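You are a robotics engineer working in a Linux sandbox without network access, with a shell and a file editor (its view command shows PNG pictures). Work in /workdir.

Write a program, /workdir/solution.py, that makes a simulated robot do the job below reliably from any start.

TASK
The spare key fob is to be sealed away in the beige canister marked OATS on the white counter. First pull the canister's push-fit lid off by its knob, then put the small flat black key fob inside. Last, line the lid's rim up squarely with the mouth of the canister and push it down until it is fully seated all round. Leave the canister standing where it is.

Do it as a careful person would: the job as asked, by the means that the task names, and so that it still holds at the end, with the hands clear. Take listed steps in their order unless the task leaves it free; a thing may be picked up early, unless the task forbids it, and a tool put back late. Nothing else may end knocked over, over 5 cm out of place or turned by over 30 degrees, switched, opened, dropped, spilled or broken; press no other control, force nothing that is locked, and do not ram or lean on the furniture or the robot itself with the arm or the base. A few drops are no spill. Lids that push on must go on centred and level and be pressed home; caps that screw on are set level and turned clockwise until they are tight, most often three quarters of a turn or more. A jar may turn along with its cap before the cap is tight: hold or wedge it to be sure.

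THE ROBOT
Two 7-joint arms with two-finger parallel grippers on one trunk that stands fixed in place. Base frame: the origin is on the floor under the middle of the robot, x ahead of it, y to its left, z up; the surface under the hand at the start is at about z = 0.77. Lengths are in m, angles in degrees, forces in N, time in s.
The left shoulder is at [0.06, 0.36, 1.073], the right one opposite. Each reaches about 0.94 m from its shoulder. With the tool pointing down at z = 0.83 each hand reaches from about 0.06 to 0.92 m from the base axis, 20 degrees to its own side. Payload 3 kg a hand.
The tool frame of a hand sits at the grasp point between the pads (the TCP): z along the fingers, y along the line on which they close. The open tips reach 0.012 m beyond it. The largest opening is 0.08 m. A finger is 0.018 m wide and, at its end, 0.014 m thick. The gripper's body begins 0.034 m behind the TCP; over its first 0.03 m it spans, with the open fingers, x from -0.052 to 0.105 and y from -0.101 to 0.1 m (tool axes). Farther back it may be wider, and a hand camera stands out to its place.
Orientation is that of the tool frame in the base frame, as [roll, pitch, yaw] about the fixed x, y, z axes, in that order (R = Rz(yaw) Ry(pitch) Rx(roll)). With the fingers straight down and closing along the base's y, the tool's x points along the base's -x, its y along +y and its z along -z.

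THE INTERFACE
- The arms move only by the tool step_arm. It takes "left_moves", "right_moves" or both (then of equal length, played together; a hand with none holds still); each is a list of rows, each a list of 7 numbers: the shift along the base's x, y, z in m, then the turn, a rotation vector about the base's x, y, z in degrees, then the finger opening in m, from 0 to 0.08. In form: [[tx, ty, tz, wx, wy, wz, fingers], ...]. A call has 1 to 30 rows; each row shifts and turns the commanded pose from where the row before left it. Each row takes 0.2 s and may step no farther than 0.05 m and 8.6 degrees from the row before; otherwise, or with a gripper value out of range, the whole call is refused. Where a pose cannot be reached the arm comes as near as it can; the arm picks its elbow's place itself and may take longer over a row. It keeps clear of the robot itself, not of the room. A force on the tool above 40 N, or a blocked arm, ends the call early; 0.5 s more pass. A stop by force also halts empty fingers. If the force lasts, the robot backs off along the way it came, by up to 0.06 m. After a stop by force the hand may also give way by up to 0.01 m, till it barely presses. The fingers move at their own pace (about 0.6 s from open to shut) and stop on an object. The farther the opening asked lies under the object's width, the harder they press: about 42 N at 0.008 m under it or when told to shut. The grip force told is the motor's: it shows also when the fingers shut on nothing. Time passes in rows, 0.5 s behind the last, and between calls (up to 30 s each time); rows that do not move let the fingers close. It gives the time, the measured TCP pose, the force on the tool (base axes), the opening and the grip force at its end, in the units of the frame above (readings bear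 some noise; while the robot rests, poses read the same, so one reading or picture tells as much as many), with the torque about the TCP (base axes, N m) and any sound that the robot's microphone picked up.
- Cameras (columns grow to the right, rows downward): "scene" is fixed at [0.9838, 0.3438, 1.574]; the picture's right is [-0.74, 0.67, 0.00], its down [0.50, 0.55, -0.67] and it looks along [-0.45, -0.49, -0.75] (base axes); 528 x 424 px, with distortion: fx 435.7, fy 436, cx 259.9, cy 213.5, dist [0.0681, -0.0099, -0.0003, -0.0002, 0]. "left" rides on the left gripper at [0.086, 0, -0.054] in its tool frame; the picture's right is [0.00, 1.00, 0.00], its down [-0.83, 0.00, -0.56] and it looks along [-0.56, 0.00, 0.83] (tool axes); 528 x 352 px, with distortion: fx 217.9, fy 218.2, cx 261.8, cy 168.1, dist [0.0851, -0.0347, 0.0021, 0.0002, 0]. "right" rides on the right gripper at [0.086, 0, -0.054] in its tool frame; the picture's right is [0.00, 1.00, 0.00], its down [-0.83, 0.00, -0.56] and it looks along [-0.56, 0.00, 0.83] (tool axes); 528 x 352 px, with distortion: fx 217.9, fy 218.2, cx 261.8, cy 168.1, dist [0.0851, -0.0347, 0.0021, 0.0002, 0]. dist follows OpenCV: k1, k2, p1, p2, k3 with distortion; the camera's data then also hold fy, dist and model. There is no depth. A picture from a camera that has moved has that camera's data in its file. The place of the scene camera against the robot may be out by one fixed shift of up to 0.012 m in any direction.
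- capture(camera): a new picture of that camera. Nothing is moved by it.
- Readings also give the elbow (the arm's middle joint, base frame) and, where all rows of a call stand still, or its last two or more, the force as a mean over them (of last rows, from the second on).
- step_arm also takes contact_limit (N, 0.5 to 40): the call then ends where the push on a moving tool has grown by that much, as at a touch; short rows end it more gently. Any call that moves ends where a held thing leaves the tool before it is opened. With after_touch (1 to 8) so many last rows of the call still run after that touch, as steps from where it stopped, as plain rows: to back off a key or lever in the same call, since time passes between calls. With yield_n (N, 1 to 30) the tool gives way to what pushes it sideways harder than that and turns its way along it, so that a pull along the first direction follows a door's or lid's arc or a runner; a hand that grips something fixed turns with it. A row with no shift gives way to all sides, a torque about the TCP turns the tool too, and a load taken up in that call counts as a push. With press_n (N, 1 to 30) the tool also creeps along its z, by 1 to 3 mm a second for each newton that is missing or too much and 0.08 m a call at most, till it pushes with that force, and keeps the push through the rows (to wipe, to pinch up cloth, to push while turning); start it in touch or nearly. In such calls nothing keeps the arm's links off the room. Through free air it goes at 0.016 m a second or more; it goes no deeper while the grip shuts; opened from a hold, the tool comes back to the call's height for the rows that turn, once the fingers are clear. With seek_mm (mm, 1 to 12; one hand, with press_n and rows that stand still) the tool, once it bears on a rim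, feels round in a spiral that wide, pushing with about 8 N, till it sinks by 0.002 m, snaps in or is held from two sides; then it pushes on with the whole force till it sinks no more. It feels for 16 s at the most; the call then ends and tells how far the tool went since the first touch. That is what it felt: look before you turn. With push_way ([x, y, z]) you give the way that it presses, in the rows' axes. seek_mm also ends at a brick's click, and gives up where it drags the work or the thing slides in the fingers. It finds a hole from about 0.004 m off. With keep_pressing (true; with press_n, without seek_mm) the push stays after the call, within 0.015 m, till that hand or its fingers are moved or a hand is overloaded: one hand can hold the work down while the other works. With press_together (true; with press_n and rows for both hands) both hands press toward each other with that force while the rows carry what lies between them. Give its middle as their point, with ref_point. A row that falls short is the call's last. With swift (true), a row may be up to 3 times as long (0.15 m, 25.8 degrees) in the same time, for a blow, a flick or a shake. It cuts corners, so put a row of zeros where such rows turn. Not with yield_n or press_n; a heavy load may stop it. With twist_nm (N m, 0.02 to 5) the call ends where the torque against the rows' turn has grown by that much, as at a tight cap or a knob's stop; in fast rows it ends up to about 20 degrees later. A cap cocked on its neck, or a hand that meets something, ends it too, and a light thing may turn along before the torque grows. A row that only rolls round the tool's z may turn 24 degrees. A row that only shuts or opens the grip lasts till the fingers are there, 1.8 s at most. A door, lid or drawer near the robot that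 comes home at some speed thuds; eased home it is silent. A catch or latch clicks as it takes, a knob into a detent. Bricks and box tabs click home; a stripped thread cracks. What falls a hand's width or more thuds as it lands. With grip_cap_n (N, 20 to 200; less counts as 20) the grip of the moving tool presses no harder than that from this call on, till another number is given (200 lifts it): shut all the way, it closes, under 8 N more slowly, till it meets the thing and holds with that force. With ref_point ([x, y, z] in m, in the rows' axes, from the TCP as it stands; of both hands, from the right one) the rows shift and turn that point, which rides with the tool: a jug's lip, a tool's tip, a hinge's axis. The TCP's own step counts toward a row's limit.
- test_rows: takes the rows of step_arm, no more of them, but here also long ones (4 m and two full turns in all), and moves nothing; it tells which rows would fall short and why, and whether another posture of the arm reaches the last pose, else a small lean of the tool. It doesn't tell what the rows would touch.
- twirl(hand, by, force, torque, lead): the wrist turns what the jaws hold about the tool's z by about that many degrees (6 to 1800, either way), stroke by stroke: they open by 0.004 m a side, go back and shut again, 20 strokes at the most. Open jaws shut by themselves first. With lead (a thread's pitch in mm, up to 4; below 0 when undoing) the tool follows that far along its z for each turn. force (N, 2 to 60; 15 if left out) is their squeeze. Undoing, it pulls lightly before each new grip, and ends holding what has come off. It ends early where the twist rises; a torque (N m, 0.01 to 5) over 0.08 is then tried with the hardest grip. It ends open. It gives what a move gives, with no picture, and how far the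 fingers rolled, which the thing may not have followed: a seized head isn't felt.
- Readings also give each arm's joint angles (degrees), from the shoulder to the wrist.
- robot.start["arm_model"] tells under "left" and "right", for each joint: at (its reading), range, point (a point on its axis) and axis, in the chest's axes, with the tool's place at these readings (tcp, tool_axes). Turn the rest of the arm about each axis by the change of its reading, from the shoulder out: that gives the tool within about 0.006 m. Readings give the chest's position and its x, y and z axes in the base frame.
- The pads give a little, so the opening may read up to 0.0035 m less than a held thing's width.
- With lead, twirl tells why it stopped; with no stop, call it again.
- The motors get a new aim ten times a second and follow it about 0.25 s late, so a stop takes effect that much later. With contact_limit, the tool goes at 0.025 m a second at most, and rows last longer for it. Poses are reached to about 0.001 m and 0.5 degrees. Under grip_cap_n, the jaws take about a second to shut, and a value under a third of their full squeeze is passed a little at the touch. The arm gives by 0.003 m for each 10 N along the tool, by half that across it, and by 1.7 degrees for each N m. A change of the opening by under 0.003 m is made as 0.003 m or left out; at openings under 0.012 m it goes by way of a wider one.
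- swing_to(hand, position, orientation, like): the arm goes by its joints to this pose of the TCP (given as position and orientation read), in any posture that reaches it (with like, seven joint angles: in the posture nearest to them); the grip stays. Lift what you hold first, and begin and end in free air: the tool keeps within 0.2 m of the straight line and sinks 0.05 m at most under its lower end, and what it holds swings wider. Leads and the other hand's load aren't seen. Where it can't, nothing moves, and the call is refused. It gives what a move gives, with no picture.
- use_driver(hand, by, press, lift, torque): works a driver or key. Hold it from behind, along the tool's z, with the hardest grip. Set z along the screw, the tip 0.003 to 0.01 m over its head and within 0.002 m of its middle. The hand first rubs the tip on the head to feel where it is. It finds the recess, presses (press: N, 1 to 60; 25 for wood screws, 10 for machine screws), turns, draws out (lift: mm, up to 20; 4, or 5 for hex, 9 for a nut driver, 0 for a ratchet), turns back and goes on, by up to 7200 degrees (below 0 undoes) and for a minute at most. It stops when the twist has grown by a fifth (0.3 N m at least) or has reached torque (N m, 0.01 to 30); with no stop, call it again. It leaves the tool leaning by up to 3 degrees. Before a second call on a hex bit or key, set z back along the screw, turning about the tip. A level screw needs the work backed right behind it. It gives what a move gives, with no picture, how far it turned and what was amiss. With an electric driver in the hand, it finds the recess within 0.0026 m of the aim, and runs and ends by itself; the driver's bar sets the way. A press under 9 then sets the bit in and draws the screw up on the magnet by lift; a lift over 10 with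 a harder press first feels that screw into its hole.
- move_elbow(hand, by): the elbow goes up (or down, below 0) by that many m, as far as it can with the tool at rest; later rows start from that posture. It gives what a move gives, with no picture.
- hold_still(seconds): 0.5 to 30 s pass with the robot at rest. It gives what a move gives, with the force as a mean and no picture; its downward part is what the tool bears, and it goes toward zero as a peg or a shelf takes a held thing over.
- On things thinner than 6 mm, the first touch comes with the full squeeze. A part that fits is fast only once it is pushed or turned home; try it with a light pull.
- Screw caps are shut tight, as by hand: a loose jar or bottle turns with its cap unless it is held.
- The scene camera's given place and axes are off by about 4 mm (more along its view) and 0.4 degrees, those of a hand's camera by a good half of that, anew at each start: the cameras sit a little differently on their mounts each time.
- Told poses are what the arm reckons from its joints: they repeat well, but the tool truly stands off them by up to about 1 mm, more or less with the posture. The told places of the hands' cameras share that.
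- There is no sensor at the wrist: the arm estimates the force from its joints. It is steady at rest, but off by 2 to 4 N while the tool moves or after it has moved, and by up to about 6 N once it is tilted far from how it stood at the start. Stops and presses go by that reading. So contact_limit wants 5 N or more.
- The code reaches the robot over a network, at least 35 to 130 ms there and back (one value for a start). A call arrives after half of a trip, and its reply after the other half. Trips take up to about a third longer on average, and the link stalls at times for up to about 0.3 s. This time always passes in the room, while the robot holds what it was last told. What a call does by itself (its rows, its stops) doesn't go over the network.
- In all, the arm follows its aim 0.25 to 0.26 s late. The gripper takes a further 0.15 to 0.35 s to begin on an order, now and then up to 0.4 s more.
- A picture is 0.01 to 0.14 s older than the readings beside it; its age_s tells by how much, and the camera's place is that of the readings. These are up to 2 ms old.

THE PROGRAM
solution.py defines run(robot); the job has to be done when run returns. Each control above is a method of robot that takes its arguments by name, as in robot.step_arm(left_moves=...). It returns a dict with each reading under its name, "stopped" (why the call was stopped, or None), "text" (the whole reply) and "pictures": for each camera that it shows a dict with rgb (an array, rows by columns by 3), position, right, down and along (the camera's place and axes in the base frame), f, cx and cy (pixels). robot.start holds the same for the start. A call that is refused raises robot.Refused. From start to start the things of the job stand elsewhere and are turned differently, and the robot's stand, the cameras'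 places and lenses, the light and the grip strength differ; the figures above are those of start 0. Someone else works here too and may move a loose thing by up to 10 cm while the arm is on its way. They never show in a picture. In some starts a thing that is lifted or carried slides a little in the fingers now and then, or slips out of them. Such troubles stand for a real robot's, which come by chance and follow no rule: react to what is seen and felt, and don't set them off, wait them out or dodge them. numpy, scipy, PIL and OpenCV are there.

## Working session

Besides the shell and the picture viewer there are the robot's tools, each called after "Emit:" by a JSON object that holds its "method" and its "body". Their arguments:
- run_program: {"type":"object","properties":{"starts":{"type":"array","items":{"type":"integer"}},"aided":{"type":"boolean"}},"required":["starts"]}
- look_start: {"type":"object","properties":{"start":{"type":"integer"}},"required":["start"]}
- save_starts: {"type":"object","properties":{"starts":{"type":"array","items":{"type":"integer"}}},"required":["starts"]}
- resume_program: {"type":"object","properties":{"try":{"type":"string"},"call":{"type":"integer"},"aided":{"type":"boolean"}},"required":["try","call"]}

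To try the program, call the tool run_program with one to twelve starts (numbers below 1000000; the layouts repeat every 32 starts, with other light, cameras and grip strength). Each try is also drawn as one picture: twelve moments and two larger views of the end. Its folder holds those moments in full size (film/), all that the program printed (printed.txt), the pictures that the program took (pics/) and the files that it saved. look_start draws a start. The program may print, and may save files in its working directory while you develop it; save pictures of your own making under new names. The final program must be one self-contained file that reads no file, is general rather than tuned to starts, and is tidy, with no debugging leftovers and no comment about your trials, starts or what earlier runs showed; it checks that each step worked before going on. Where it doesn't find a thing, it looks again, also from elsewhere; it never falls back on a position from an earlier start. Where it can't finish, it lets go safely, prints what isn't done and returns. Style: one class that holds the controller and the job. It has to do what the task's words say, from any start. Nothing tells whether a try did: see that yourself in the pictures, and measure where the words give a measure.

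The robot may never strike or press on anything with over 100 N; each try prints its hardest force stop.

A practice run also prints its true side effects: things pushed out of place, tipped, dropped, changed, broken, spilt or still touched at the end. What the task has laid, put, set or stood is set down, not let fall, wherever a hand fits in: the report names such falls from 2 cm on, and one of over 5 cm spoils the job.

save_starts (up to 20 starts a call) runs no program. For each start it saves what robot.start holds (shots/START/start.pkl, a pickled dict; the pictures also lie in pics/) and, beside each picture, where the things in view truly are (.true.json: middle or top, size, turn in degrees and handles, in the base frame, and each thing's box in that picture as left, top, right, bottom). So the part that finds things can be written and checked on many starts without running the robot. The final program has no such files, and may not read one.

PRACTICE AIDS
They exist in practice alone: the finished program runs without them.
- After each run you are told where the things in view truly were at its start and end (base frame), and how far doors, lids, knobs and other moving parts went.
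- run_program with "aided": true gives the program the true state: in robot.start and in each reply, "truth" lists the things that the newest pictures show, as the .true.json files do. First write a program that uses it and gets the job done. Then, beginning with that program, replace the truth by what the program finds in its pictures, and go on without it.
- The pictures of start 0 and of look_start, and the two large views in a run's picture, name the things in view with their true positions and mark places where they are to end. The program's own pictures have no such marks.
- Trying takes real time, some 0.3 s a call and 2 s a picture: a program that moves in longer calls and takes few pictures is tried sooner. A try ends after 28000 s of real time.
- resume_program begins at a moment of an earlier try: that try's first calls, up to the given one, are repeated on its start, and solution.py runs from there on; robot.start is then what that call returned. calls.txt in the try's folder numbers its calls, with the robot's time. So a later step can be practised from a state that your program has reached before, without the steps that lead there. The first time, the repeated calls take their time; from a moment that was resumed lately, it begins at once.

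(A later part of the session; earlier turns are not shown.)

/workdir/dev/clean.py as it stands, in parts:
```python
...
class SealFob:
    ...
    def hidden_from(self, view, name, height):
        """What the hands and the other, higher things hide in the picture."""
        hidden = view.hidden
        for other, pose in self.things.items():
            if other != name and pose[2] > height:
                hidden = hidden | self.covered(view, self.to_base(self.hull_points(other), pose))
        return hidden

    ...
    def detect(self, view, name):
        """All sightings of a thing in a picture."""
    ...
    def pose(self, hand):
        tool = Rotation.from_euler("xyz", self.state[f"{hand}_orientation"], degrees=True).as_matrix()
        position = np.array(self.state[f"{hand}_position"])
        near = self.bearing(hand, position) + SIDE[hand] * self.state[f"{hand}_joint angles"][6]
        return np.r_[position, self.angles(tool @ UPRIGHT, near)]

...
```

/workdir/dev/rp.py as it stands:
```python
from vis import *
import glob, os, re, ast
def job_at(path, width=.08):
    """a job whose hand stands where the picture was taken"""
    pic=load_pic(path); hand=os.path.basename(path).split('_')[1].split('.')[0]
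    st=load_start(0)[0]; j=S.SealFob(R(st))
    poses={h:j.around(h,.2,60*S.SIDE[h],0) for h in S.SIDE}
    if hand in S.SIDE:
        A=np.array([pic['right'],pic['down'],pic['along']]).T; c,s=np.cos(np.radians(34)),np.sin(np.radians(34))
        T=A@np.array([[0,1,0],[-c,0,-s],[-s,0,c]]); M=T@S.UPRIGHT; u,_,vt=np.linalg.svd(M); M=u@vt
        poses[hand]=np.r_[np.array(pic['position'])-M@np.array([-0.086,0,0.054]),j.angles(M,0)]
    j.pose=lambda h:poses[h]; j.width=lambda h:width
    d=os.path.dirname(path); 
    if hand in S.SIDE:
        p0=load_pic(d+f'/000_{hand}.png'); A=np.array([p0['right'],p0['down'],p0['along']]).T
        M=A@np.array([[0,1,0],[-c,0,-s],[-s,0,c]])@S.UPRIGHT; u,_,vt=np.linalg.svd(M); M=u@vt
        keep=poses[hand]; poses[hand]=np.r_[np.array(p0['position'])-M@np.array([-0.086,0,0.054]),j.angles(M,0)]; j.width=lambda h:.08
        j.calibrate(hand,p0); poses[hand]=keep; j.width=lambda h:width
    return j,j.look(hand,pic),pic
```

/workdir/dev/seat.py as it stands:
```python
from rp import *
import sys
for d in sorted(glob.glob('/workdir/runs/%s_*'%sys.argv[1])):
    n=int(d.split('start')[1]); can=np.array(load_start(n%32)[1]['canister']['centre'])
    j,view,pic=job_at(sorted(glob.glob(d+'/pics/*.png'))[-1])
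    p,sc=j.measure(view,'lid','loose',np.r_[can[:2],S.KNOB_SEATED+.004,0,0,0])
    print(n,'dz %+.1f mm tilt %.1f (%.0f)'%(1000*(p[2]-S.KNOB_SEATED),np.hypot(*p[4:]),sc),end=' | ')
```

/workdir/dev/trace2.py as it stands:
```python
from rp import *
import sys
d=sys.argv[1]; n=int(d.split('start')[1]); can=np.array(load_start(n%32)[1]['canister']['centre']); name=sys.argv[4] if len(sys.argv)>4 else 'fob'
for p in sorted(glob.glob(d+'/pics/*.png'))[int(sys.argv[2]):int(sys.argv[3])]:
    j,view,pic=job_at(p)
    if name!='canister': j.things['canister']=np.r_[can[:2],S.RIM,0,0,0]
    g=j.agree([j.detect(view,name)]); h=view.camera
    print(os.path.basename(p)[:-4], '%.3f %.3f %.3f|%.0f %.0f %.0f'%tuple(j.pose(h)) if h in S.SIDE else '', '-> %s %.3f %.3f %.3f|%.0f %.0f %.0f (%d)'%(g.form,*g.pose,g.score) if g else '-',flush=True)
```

View /workdir/runs/036_start283/film.png

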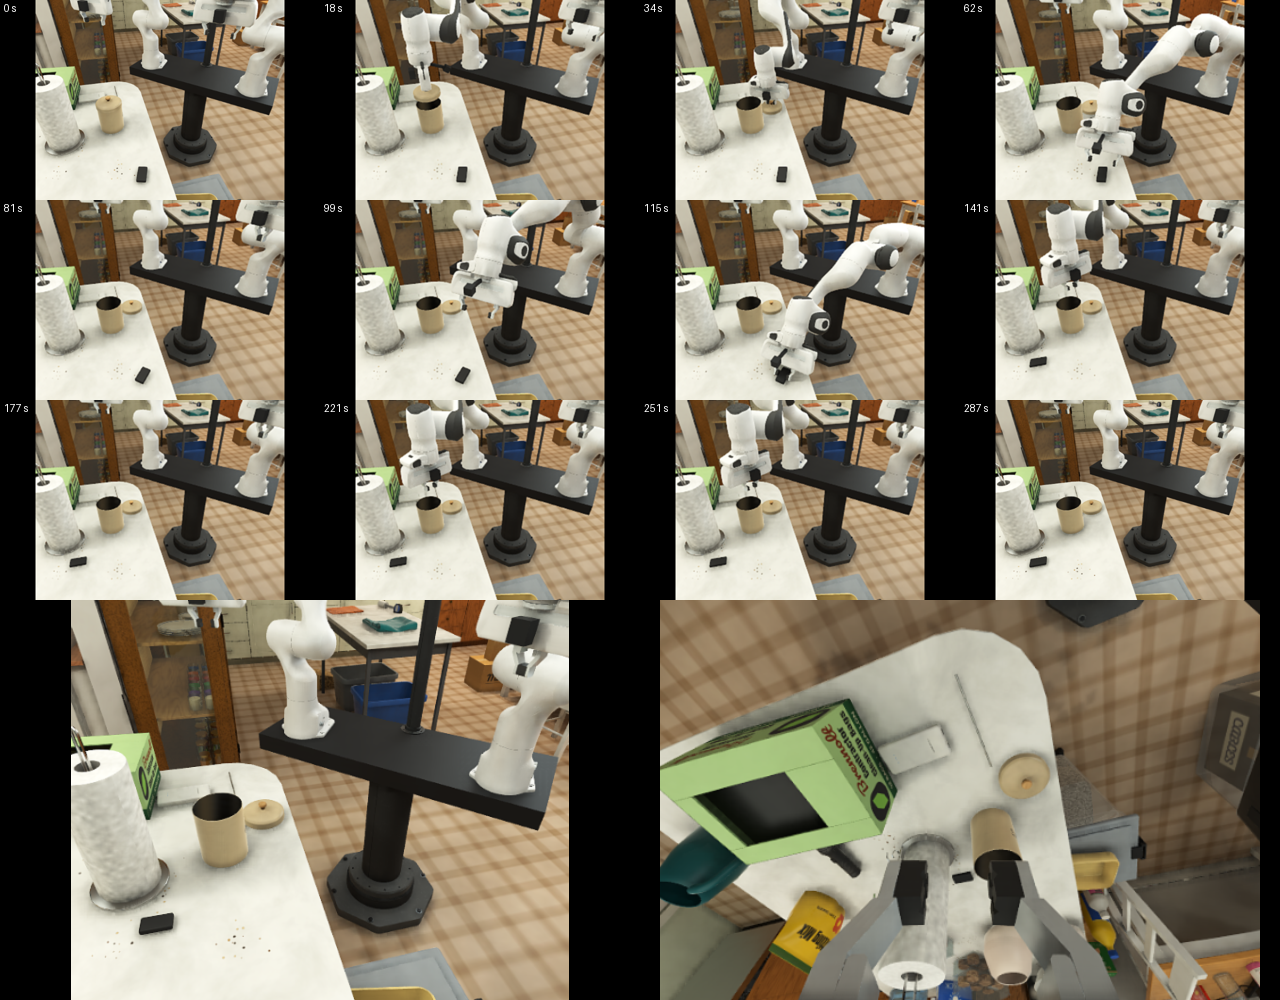

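```bash
cd /workdir/dev; ls ../runs/034_start260/pics/*.png | wc -l; python trace2.py /workdir/runs/034_start260 22 70 lid
```

```text
252
082_right 0.646 -0.197 0.941|-5 -4 -0 -
084_right 0.646 -0.198 0.884|-5 -4 -0 -
088_right 0.646 -0.198 0.991|-5 -4 -0 -
091_right 0.458 -0.268 0.991|-37 0 0 -> lying 0.458 -0.269 0.810|-0 -0 -0 (229)
094_right 0.458 -0.272 0.844|-37 0 0 -> lying 0.458 -0.269 0.810|-0 0 -0 (586)
096_right 0.458 -0.270 0.813|-37 0 -0 -> lying 0.458 -0.269 0.810|-0 0 -0 (416)
101_right 0.458 -0.270 0.991|-37 0 -0 -
106_right 0.479 -0.361 1.202|25 1 -0 -
108_left 0.481 0.360 1.200|-25 0 -0 -
109_scene  -
112_right 0.602 -0.201 0.992|66 -0 0 -> loose 0.617 -0.206 0.938|0 18 5 (360)
115_right 0.616 -0.207 0.991|55 0 -0 -
116_left 0.481 0.360 1.200|-25 0 -0 -
117_scene  -
120_right 0.603 -0.203 0.991|37 0 -0 -> loose 0.617 -0.207 0.938|0 18 5 (414)
123_right 0.617 -0.206 0.991|56 0 0 -
124_left 0.481 0.360 1.200|-25 0 -0 -
125_scene  -
128_right 0.603 -0.203 0.991|36 0 -0 -> loose 0.617 -0.207 0.938|0 18 5 (379)
131_right 0.617 -0.207 0.991|56 0 0 -> loose 0.617 -0.207 0.939|-0 16 5 (200)
133_right 0.616 -0.207 0.972|55 0 -0 -> loose 0.617 -0.207 0.938|0 17 5 (250)
139_right 0.479 -0.360 1.201|25 0 0 -
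140_left 0.481 0.360 1.200|-25 0 -0 -
141_scene  -
143_left 0.660 0.202 1.202|-15 0 -0 -
145_left 0.535 -0.039 1.200|-40 0 0 -
147_left 0.679 0.417 1.200|5 0 -0 -
151_right 0.659 -0.199 1.201|15 0 0 -> loose 0.619 -0.207 0.936|0 13 3 (184)
154_right 0.620 -0.206 0.991|16 0 -0 -> loose 0.617 -0.207 0.938|0 18 5 (428)
156_right 0.618 -0.208 0.971|15 0 0 -> loose 0.617 -0.207 0.938|0 18 5 (432)
159_right 0.617 -0.207 0.941|16 0 -0 -
163_right 0.617 -0.206 0.991|15 0 0 -
164_right 0.617 -0.207 0.991|15 0 0 -
165_right 0.617 -0.206 0.991|15 0 0 -
166_left 0.482 0.361 1.200|-25 0 0 -
169_right 0.652 -0.199 0.991|-15 -18 -1 -
170_right 0.652 -0.199 0.991|-15 -18 -1 -
171_left 0.482 0.361 1.200|-25 0 0 -
175_right 0.653 -0.200 0.991|-14 -18 0 -
176_right 0.653 -0.200 0.991|-14 -18 0 -
177_left 0.482 0.361 1.200|-25 0 0 -
179_right 0.653 -0.199 0.991|-15 -18 -1 -
180_right 0.653 -0.199 0.991|-15 -18 -1 -
181_left 0.482 0.361 1.200|-25 0 0 -
183_right 0.653 -0.199 0.992|-15 -18 -0 -
184_right 0.653 -0.199 0.992|-15 -18 -0 -
185_left 0.482 0.361 1.200|-25 0 0 -
187_right 0.653 -0.199 0.990|-15 -18 -0 -
```

View /workdir/runs/034_start260/film.png

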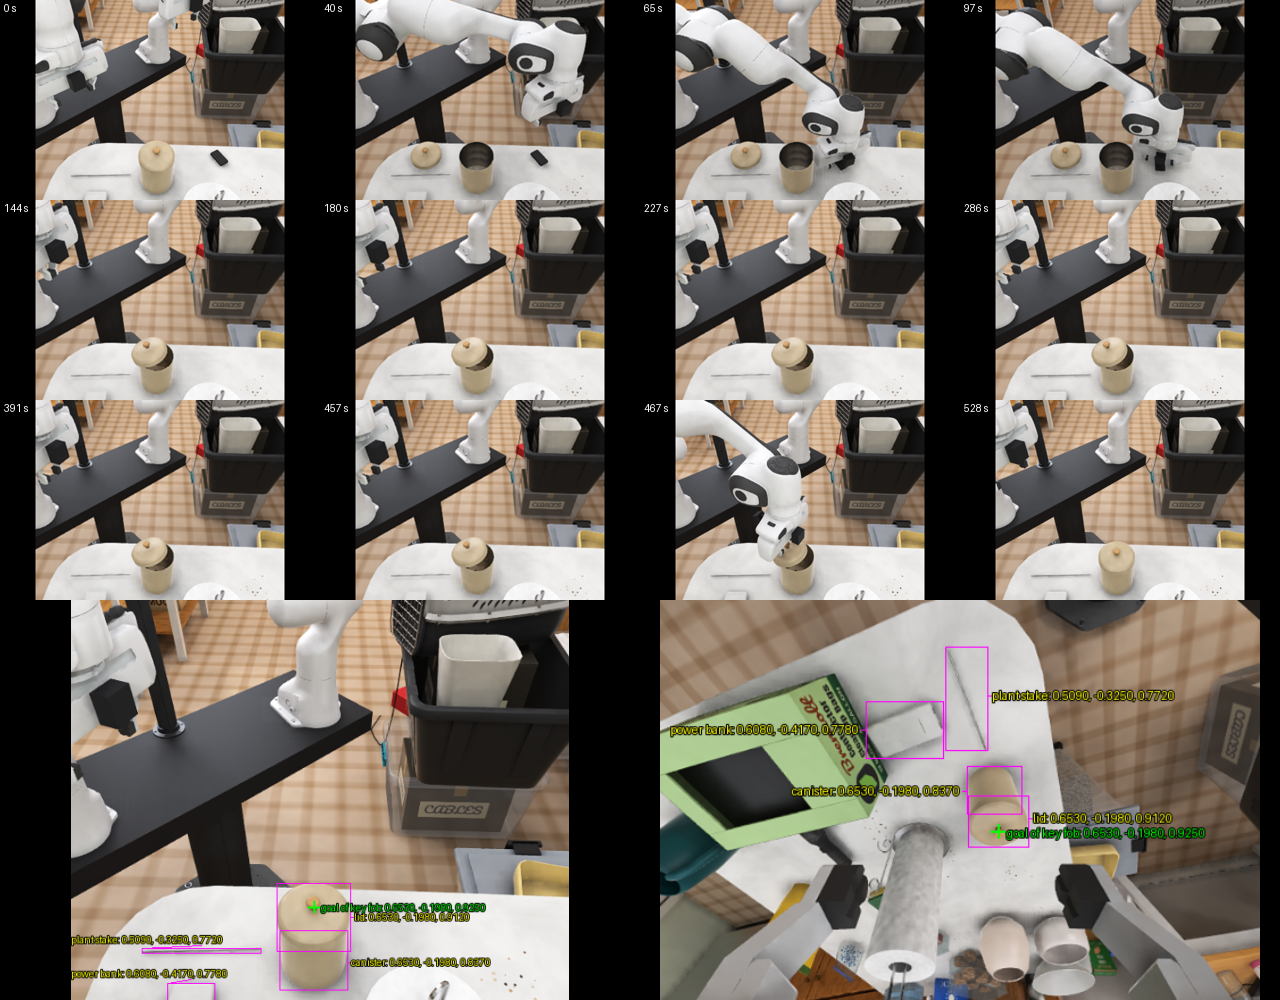

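```bash
cd /workdir/dev; python trace2.py /workdir/runs/035_start274 7 62 | cut -c1-90; python -c "
import cv2,numpy as np,glob
p=sorted(glob.glob('/workdir/runs/034_start260/pics/*right.png'))
q=[x for x in p if x.split('/')[-1][:3] in ('133','169','175')]+[p[-9]]
im=[cv2.imread(x) for x in q]; cv2.imwrite('/workdir/t.png',np.vstack([np.hstack(im[:2]),np.hstack(im[2:4])])); print([x.split('/')[-1] for x in q])"
```

```text
026_right 0.538 -0.172 0.992|-47 2 -0 -
032_left 0.887 0.204 0.990|-133 -39 0 -> flat 0.896 0.220 0.776|57 -0 0 (132)
036_left 0.887 0.211 0.810|-133 -39 0 -> flat 0.979 0.200 0.774|58 0 0 (324)
040_right 0.482 -0.359 1.201|25 -0 -0 -
041_right 0.482 -0.359 1.201|25 -0 -0 -
042_right 0.482 -0.359 1.201|25 -0 -0 -
043_left 0.480 0.360 1.200|-25 0 0 -> flat 0.978 0.201 0.776|60 0 -0 (51)
044_scene  -> flat 0.986 0.187 0.776|58 -0 -0 (109)
050_left 0.939 0.234 0.990|-171 -54 -10 -> flat 0.979 0.201 0.776|58 -0 0 (144)
054_left 0.939 0.235 0.810|-174 -54 -10 -> flat 0.979 0.201 0.775|57 0 0 (163)
056_left 0.938 0.234 0.801|-174 -54 -10 -> flat 0.979 0.201 0.774|58 0 0 (234)
057_right 0.482 -0.359 1.201|25 -0 -0 -
058_scene  -> flat 0.986 0.187 0.776|57 -0 -0 (79)
063_right 0.482 -0.359 1.201|25 -0 -0 -
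064_right 0.482 -0.359 1.201|25 -0 -0 -
065_right 0.482 -0.359 1.201|25 -0 -0 -
066_left 0.479 0.359 1.201|-25 0 0 -> flat 0.979 0.201 0.776|60 0 -0 (51)
067_scene  -> flat 0.986 0.187 0.776|58 -0 -0 (110)
073_left 0.940 0.234 0.990|-171 -54 -10 -> flat 0.979 0.201 0.776|58 -0 0 (144)
077_left 0.939 0.234 0.810|-174 -54 -10 -> flat 0.979 0.201 0.775|58 0 0 (201)
079_left 0.938 0.235 0.802|-174 -54 -10 -> flat 0.979 0.201 0.774|58 0 0 (228)
080_right 0.482 -0.359 1.201|25 -0 -0 -
081_scene  -> flat 0.986 0.187 0.776|57 -0 -0 (82)
086_right 0.482 -0.359 1.202|25 -0 -0 -
087_right 0.482 -0.359 1.201|25 -0 -0 -
088_right 0.482 -0.359 1.201|25 -0 -0 -
089_left 0.479 0.360 1.200|-25 0 -0 -> flat 0.978 0.201 0.776|61 0 0 (52)
090_scene  -> flat 0.986 0.187 0.776|58 -0 -0 (110)
095_left 0.939 0.235 0.989|-171 -54 -10 -> flat 0.979 0.201 0.776|58 0 0 (144)
099_left 0.939 0.235 0.810|-175 -54 -11 -> flat 0.979 0.201 0.775|57 0 0 (211)
101_left 0.939 0.235 0.801|-175 -54 -10 -> flat 0.979 0.201 0.774|58 0 0 (234)
102_right 0.482 -0.359 1.201|25 -0 -0 -
103_scene  -> flat 0.986 0.187 0.776|57 -0 -0 (73)
108_right 0.482 -0.359 1.201|25 -0 -0 -
109_right 0.482 -0.359 1.201|25 -0 -0 -
110_right 0.482 -0.359 1.201|25 -0 -0 -
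111_left 0.479 0.360 1.201|-25 0 0 -> flat 0.978 0.201 0.776|60 0 -0 (51)
112_scene  -> flat 0.986 0.187 0.776|58 -0 -0 (110)
117_left 0.939 0.235 0.991|-171 -54 -10 -> flat 0.979 0.201 0.776|58 -0 0 (144)
120_left 0.938 0.235 0.810|-174 -54 -11 -> flat 0.979 0.200 0.774|57 0 0 (222)
123_left 0.938 0.233 0.802|-174 -54 -10 -> flat 0.979 0.201 0.774|58 0 0 (260)
124_right 0.482 -0.359 1.201|25 -0 -0 -
125_scene  -> flat 0.986 0.187 0.776|57 -0 -0 (79)
130_right 0.482 -0.359 1.201|25 -0 -0 -
131_right 0.482 -0.359 1.201|25 -0 -0 -
133_right 0.482 -0.359 1.201|25 -0 -0 -
134_left 0.479 0.360 1.200|-25 0 0 -> flat 0.978 0.201 0.776|61 0 -0 (51)
135_scene  -> flat 0.986 0.187 0.776|58 -0 -0 (110)
141_left 0.939 0.234 0.990|-171 -54 -10 -> flat 0.979 0.201 0.776|58 -0 0 (144)
144_left 0.938 0.234 0.809|-174 -54 -10 -> flat 0.979 0.201 0.774|58 0 0 (224)
146_left 0.938 0.233 0.802|-175 -54 -10 -> flat 0.979 0.201 0.774|58 0 0 (227)
147_right 0.482 -0.359 1.201|25 -0 -0 -
148_scene  -> flat 0.986 0.187 0.776|57 -0 -0 (82)
152_right 0.482 -0.359 1.201|25 -0 -0 -
153_right 0.482 -0.359 1.201|25 -0 -0 -
['133_right.png', '169_right.png', '175_right.png', '533_right.png']
```

View /workdir/t.png

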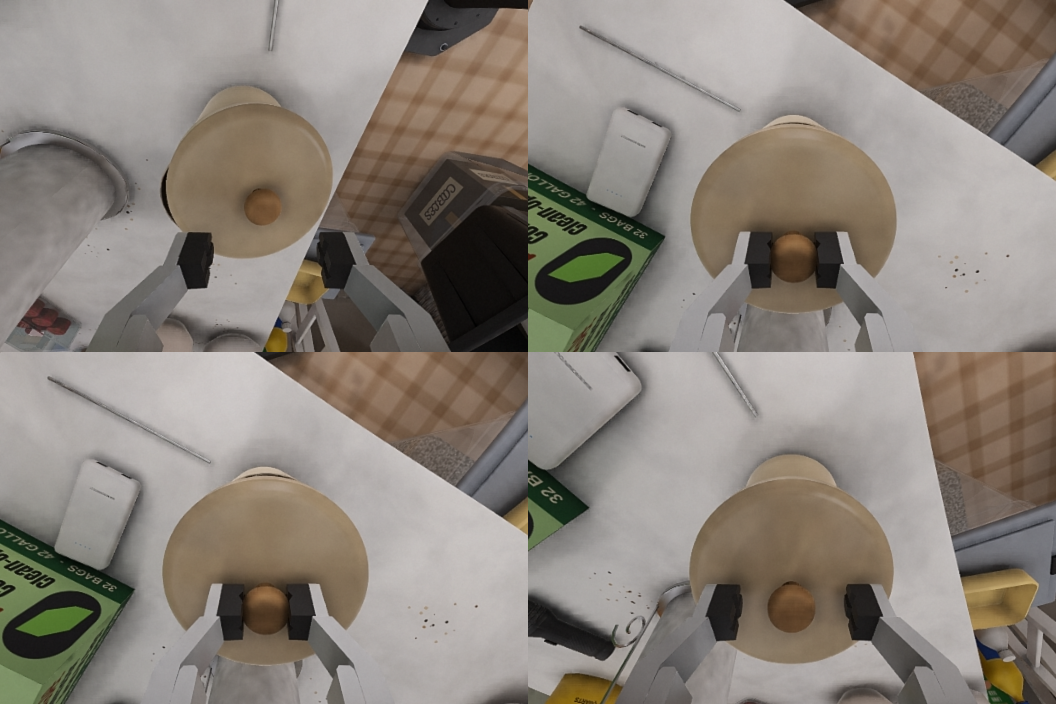

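```bash
cd /workdir/dev; sed -n 26,52p ../runs/035_start274/calls.txt | tr '\n' ';'; echo; cat > t274.py <<'EOF'
from rp import *
np.set_printoptions(precision=3)
for k in ('054','056','079'):
    j,view,pic=job_at('/workdir/runs/035_start274/pics/%s_left.png'%k)
    for things in ({}, {'canister':np.r_[.703,-.083,S.RIM,0,0,0]}, {'canister':np.r_[.703,-.083,S.RIM,0,0,0],'lid':np.r_[.538,-.172,S.KNOB_LYING,0,0,0],'fob':np.r_[.979,.201,.776,58,0,0]}):
        j.things=things; print(k,len(things),[(g.pose[[0,1,3]],round(g.score)) for g in j.detect(view,'fob')][-3:], j.hidden_from(view,'fob',.776).mean().round(2))
im=pic['rgb'][...,::-1].copy(); im[view.hidden]//=2; cv2.imwrite('/workdir/t.png',cv2.resize(im,None,fx=1.6,fy=1.6))
EOF
python t274.py
```

```text
26 59.1 s step_arm;27 60.9 s step_arm;28 61.0 s capture;29 63.0 s hold_still;30 70.1 s step_arm;31 70.2 s capture;32 70.5 s capture;33 70.7 s capture;34 71.0 s capture;35 71.2 s capture;36 80.0 s test_rows;37 87.4 s step_arm;38 89.1 s step_arm;39 89.2 s capture;40 95.8 s step_arm;41 97.6 s step_arm;42 97.7 s capture;43 98.7 s step_arm;44 98.8 s capture;45 99.0 s capture;46 99.2 s capture;47 101.1 s hold_still;48 107.7 s step_arm;49 110.2 s step_arm;50 110.3 s capture;51 110.6 s capture;52 110.7 s capture;
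054 0 [(array([ 0.979,  0.201, 57.36 ]), 164), (array([ 0.979,  0.201, 57.368]), 164)] 0.12
054 1 [(array([ 0.979,  0.201, 57.36 ]), 164), (array([ 0.979,  0.201, 57.368]), 164)] 0.12
054 3 [(array([ 0.979,  0.201, 57.36 ]), 164), (array([ 0.979,  0.201, 57.368]), 164), (array([ 0.979,  0.201, 57.363]), 169)] 0.12
056 0 [(array([ 0.979,  0.201, 57.549]), 235), (array([ 0.979,  0.201, 57.554]), 235)] 0.12
056 1 [(array([ 0.979,  0.201, 57.549]), 235), (array([ 0.979,  0.201, 57.554]), 235)] 0.12
056 3 [(array([ 0.979,  0.201, 57.549]), 235), (array([ 0.979,  0.201, 57.554]), 235), (array([ 0.979,  0.201, 57.551]), 235)] 0.12
079 0 [(array([ 0.979,  0.201, 57.571]), 229), (array([ 0.979,  0.201, 57.574]), 229), (array([ 0.979,  0.201, 57.581]), 229)] 0.12
079 1 [(array([ 0.979,  0.201, 57.571]), 229), (array([ 0.979,  0.201, 57.574]), 229), (array([ 0.979,  0.201, 57.581]), 229)] 0.12
079 3 [(array([ 0.979,  0.201, 57.574]), 229), (array([ 0.979,  0.201, 57.581]), 229), (array([ 0.979,  0.201, 57.571]), 229)] 0.12
```

View /workdir/t.png

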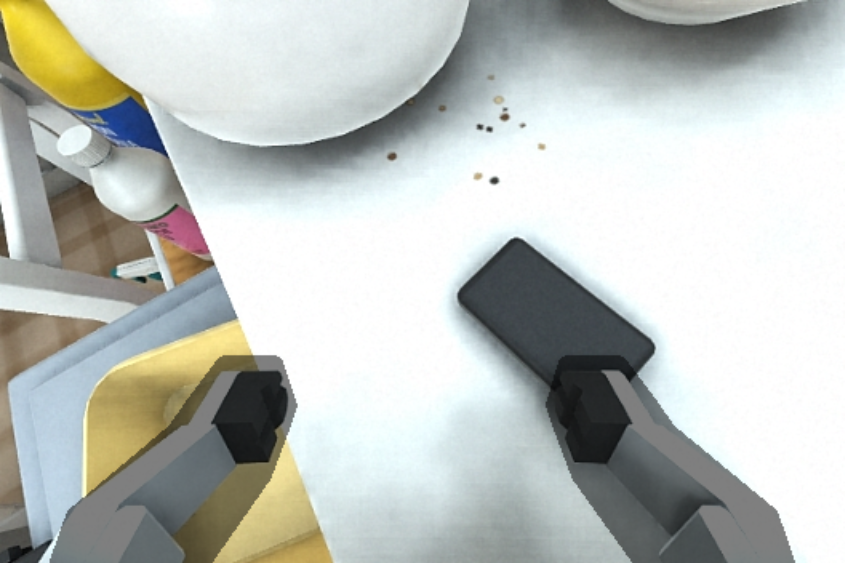

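```bash
cd /workdir; md5sum solution.py dev/final_v3.py; cd dev; cat verify.py; python verify.py 034; python seat.py 034
```

```text
2f15663e9202a5ad7eb14494af177bf6  solution.py
2f15663e9202a5ad7eb14494af177bf6  dev/final_v3.py
import sys,glob,json,os,cv2,numpy as np
sys.path.insert(0,'/workdir/dev')
from vis import *
def crop(path,pt,half,size=200):
    pic=load_pic(path); A=np.array([pic['right'],pic['down'],pic['along']]); q=A@(np.array(pt)-pic['position'])
    if q[2]<.05: return None
    u,v=q[0]/q[2]*pic['f']+pic['cx'],q[1]/q[2]*pic['f']+pic['cy']; h=half/q[2]*pic['f']
    M=np.array([[2*h/size,0,u-h],[0,2*h/size,v-h]])
    return cv2.warpAffine(np.ascontiguousarray(pic['rgb'][...,::-1]),M,(size,size),flags=cv2.INTER_CUBIC|cv2.WARP_INVERSE_MAP)
truth={}
tiles=[]
for d in sorted(glob.glob('/workdir/runs/%s_*'%sys.argv[1])):
    n=int(d.split('start')[1]); can=np.array(load_start(n%32)[1]['canister']['centre'])
    pics=sorted(p for p in glob.glob(d+'/pics/*.png') if 'scene' not in p and '/000_' not in p)
    # the picture that follows the release: the last one close over the canister before the lid is fetched
    near=[(p,np.hypot(*(np.array(json.load(open(p[:-3]+'json'))['position'])[:2]-can[:2]))) for p in pics]
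    dark=[]
    for p,r in near:
        c=crop(p,[*can[:2],.905],.075)
        if c is not None and r<.17: dark.append((p,c))
    k=[i for i,(p,c) in enumerate(dark)]
    sel=[]
    for p,c in dark:
        f=crop(p,[*can[:2],.782],.035,60); g=f.mean(2); mouth=c[70:130,70:130].astype(float).mean((0,1))
        sel.append((p,c,(np.percentile(g,85)-np.percentile(g,15))*(abs(mouth[2]-mouth[0])<22)*(mouth.mean()<130)))
    best=max(sel[len(sel)//2-1:-2],key=lambda s:s[2])
    a=np.clip(best[1]*1.5,0,255).astype(np.uint8); b=crop(pics[-1],[*can[:2],.905],.075)
    t=np.hstack([a,b]); cv2.putText(t,'%d %s'%(n,os.path.basename(best[0])[:3]),(3,14),0,.5,(0,0,255),1); tiles.append(t)
while len(tiles)%3: tiles.append(tiles[0]*0)
cv2.imwrite('/workdir/t.png',np.vstack([np.hstack(tiles[i:i+3]) for i in range(0,len(tiles),3)]))
256 dz +0.9 mm tilt 0.2 (474) | 257 dz +0.1 mm tilt 0.2 (430) | 258 dz +0.5 mm tilt 0.1 (476) | 259 dz -0.1 mm tilt 0.2 (488) | 260 dz +0.4 mm tilt 0.3 (397) | 261 dz +0.3 mm tilt 0.2 (427) | 262 dz +1.1 mm tilt 0.3 (483) | 263 dz +0.5 mm tilt 0.2 (460) | 264 dz +0.5 mm tilt 0.0 (486) | 265 dz +1.4 mm tilt 0.3 (455) | 266 dz -0.2 mm tilt 0.2 (416) | 
```

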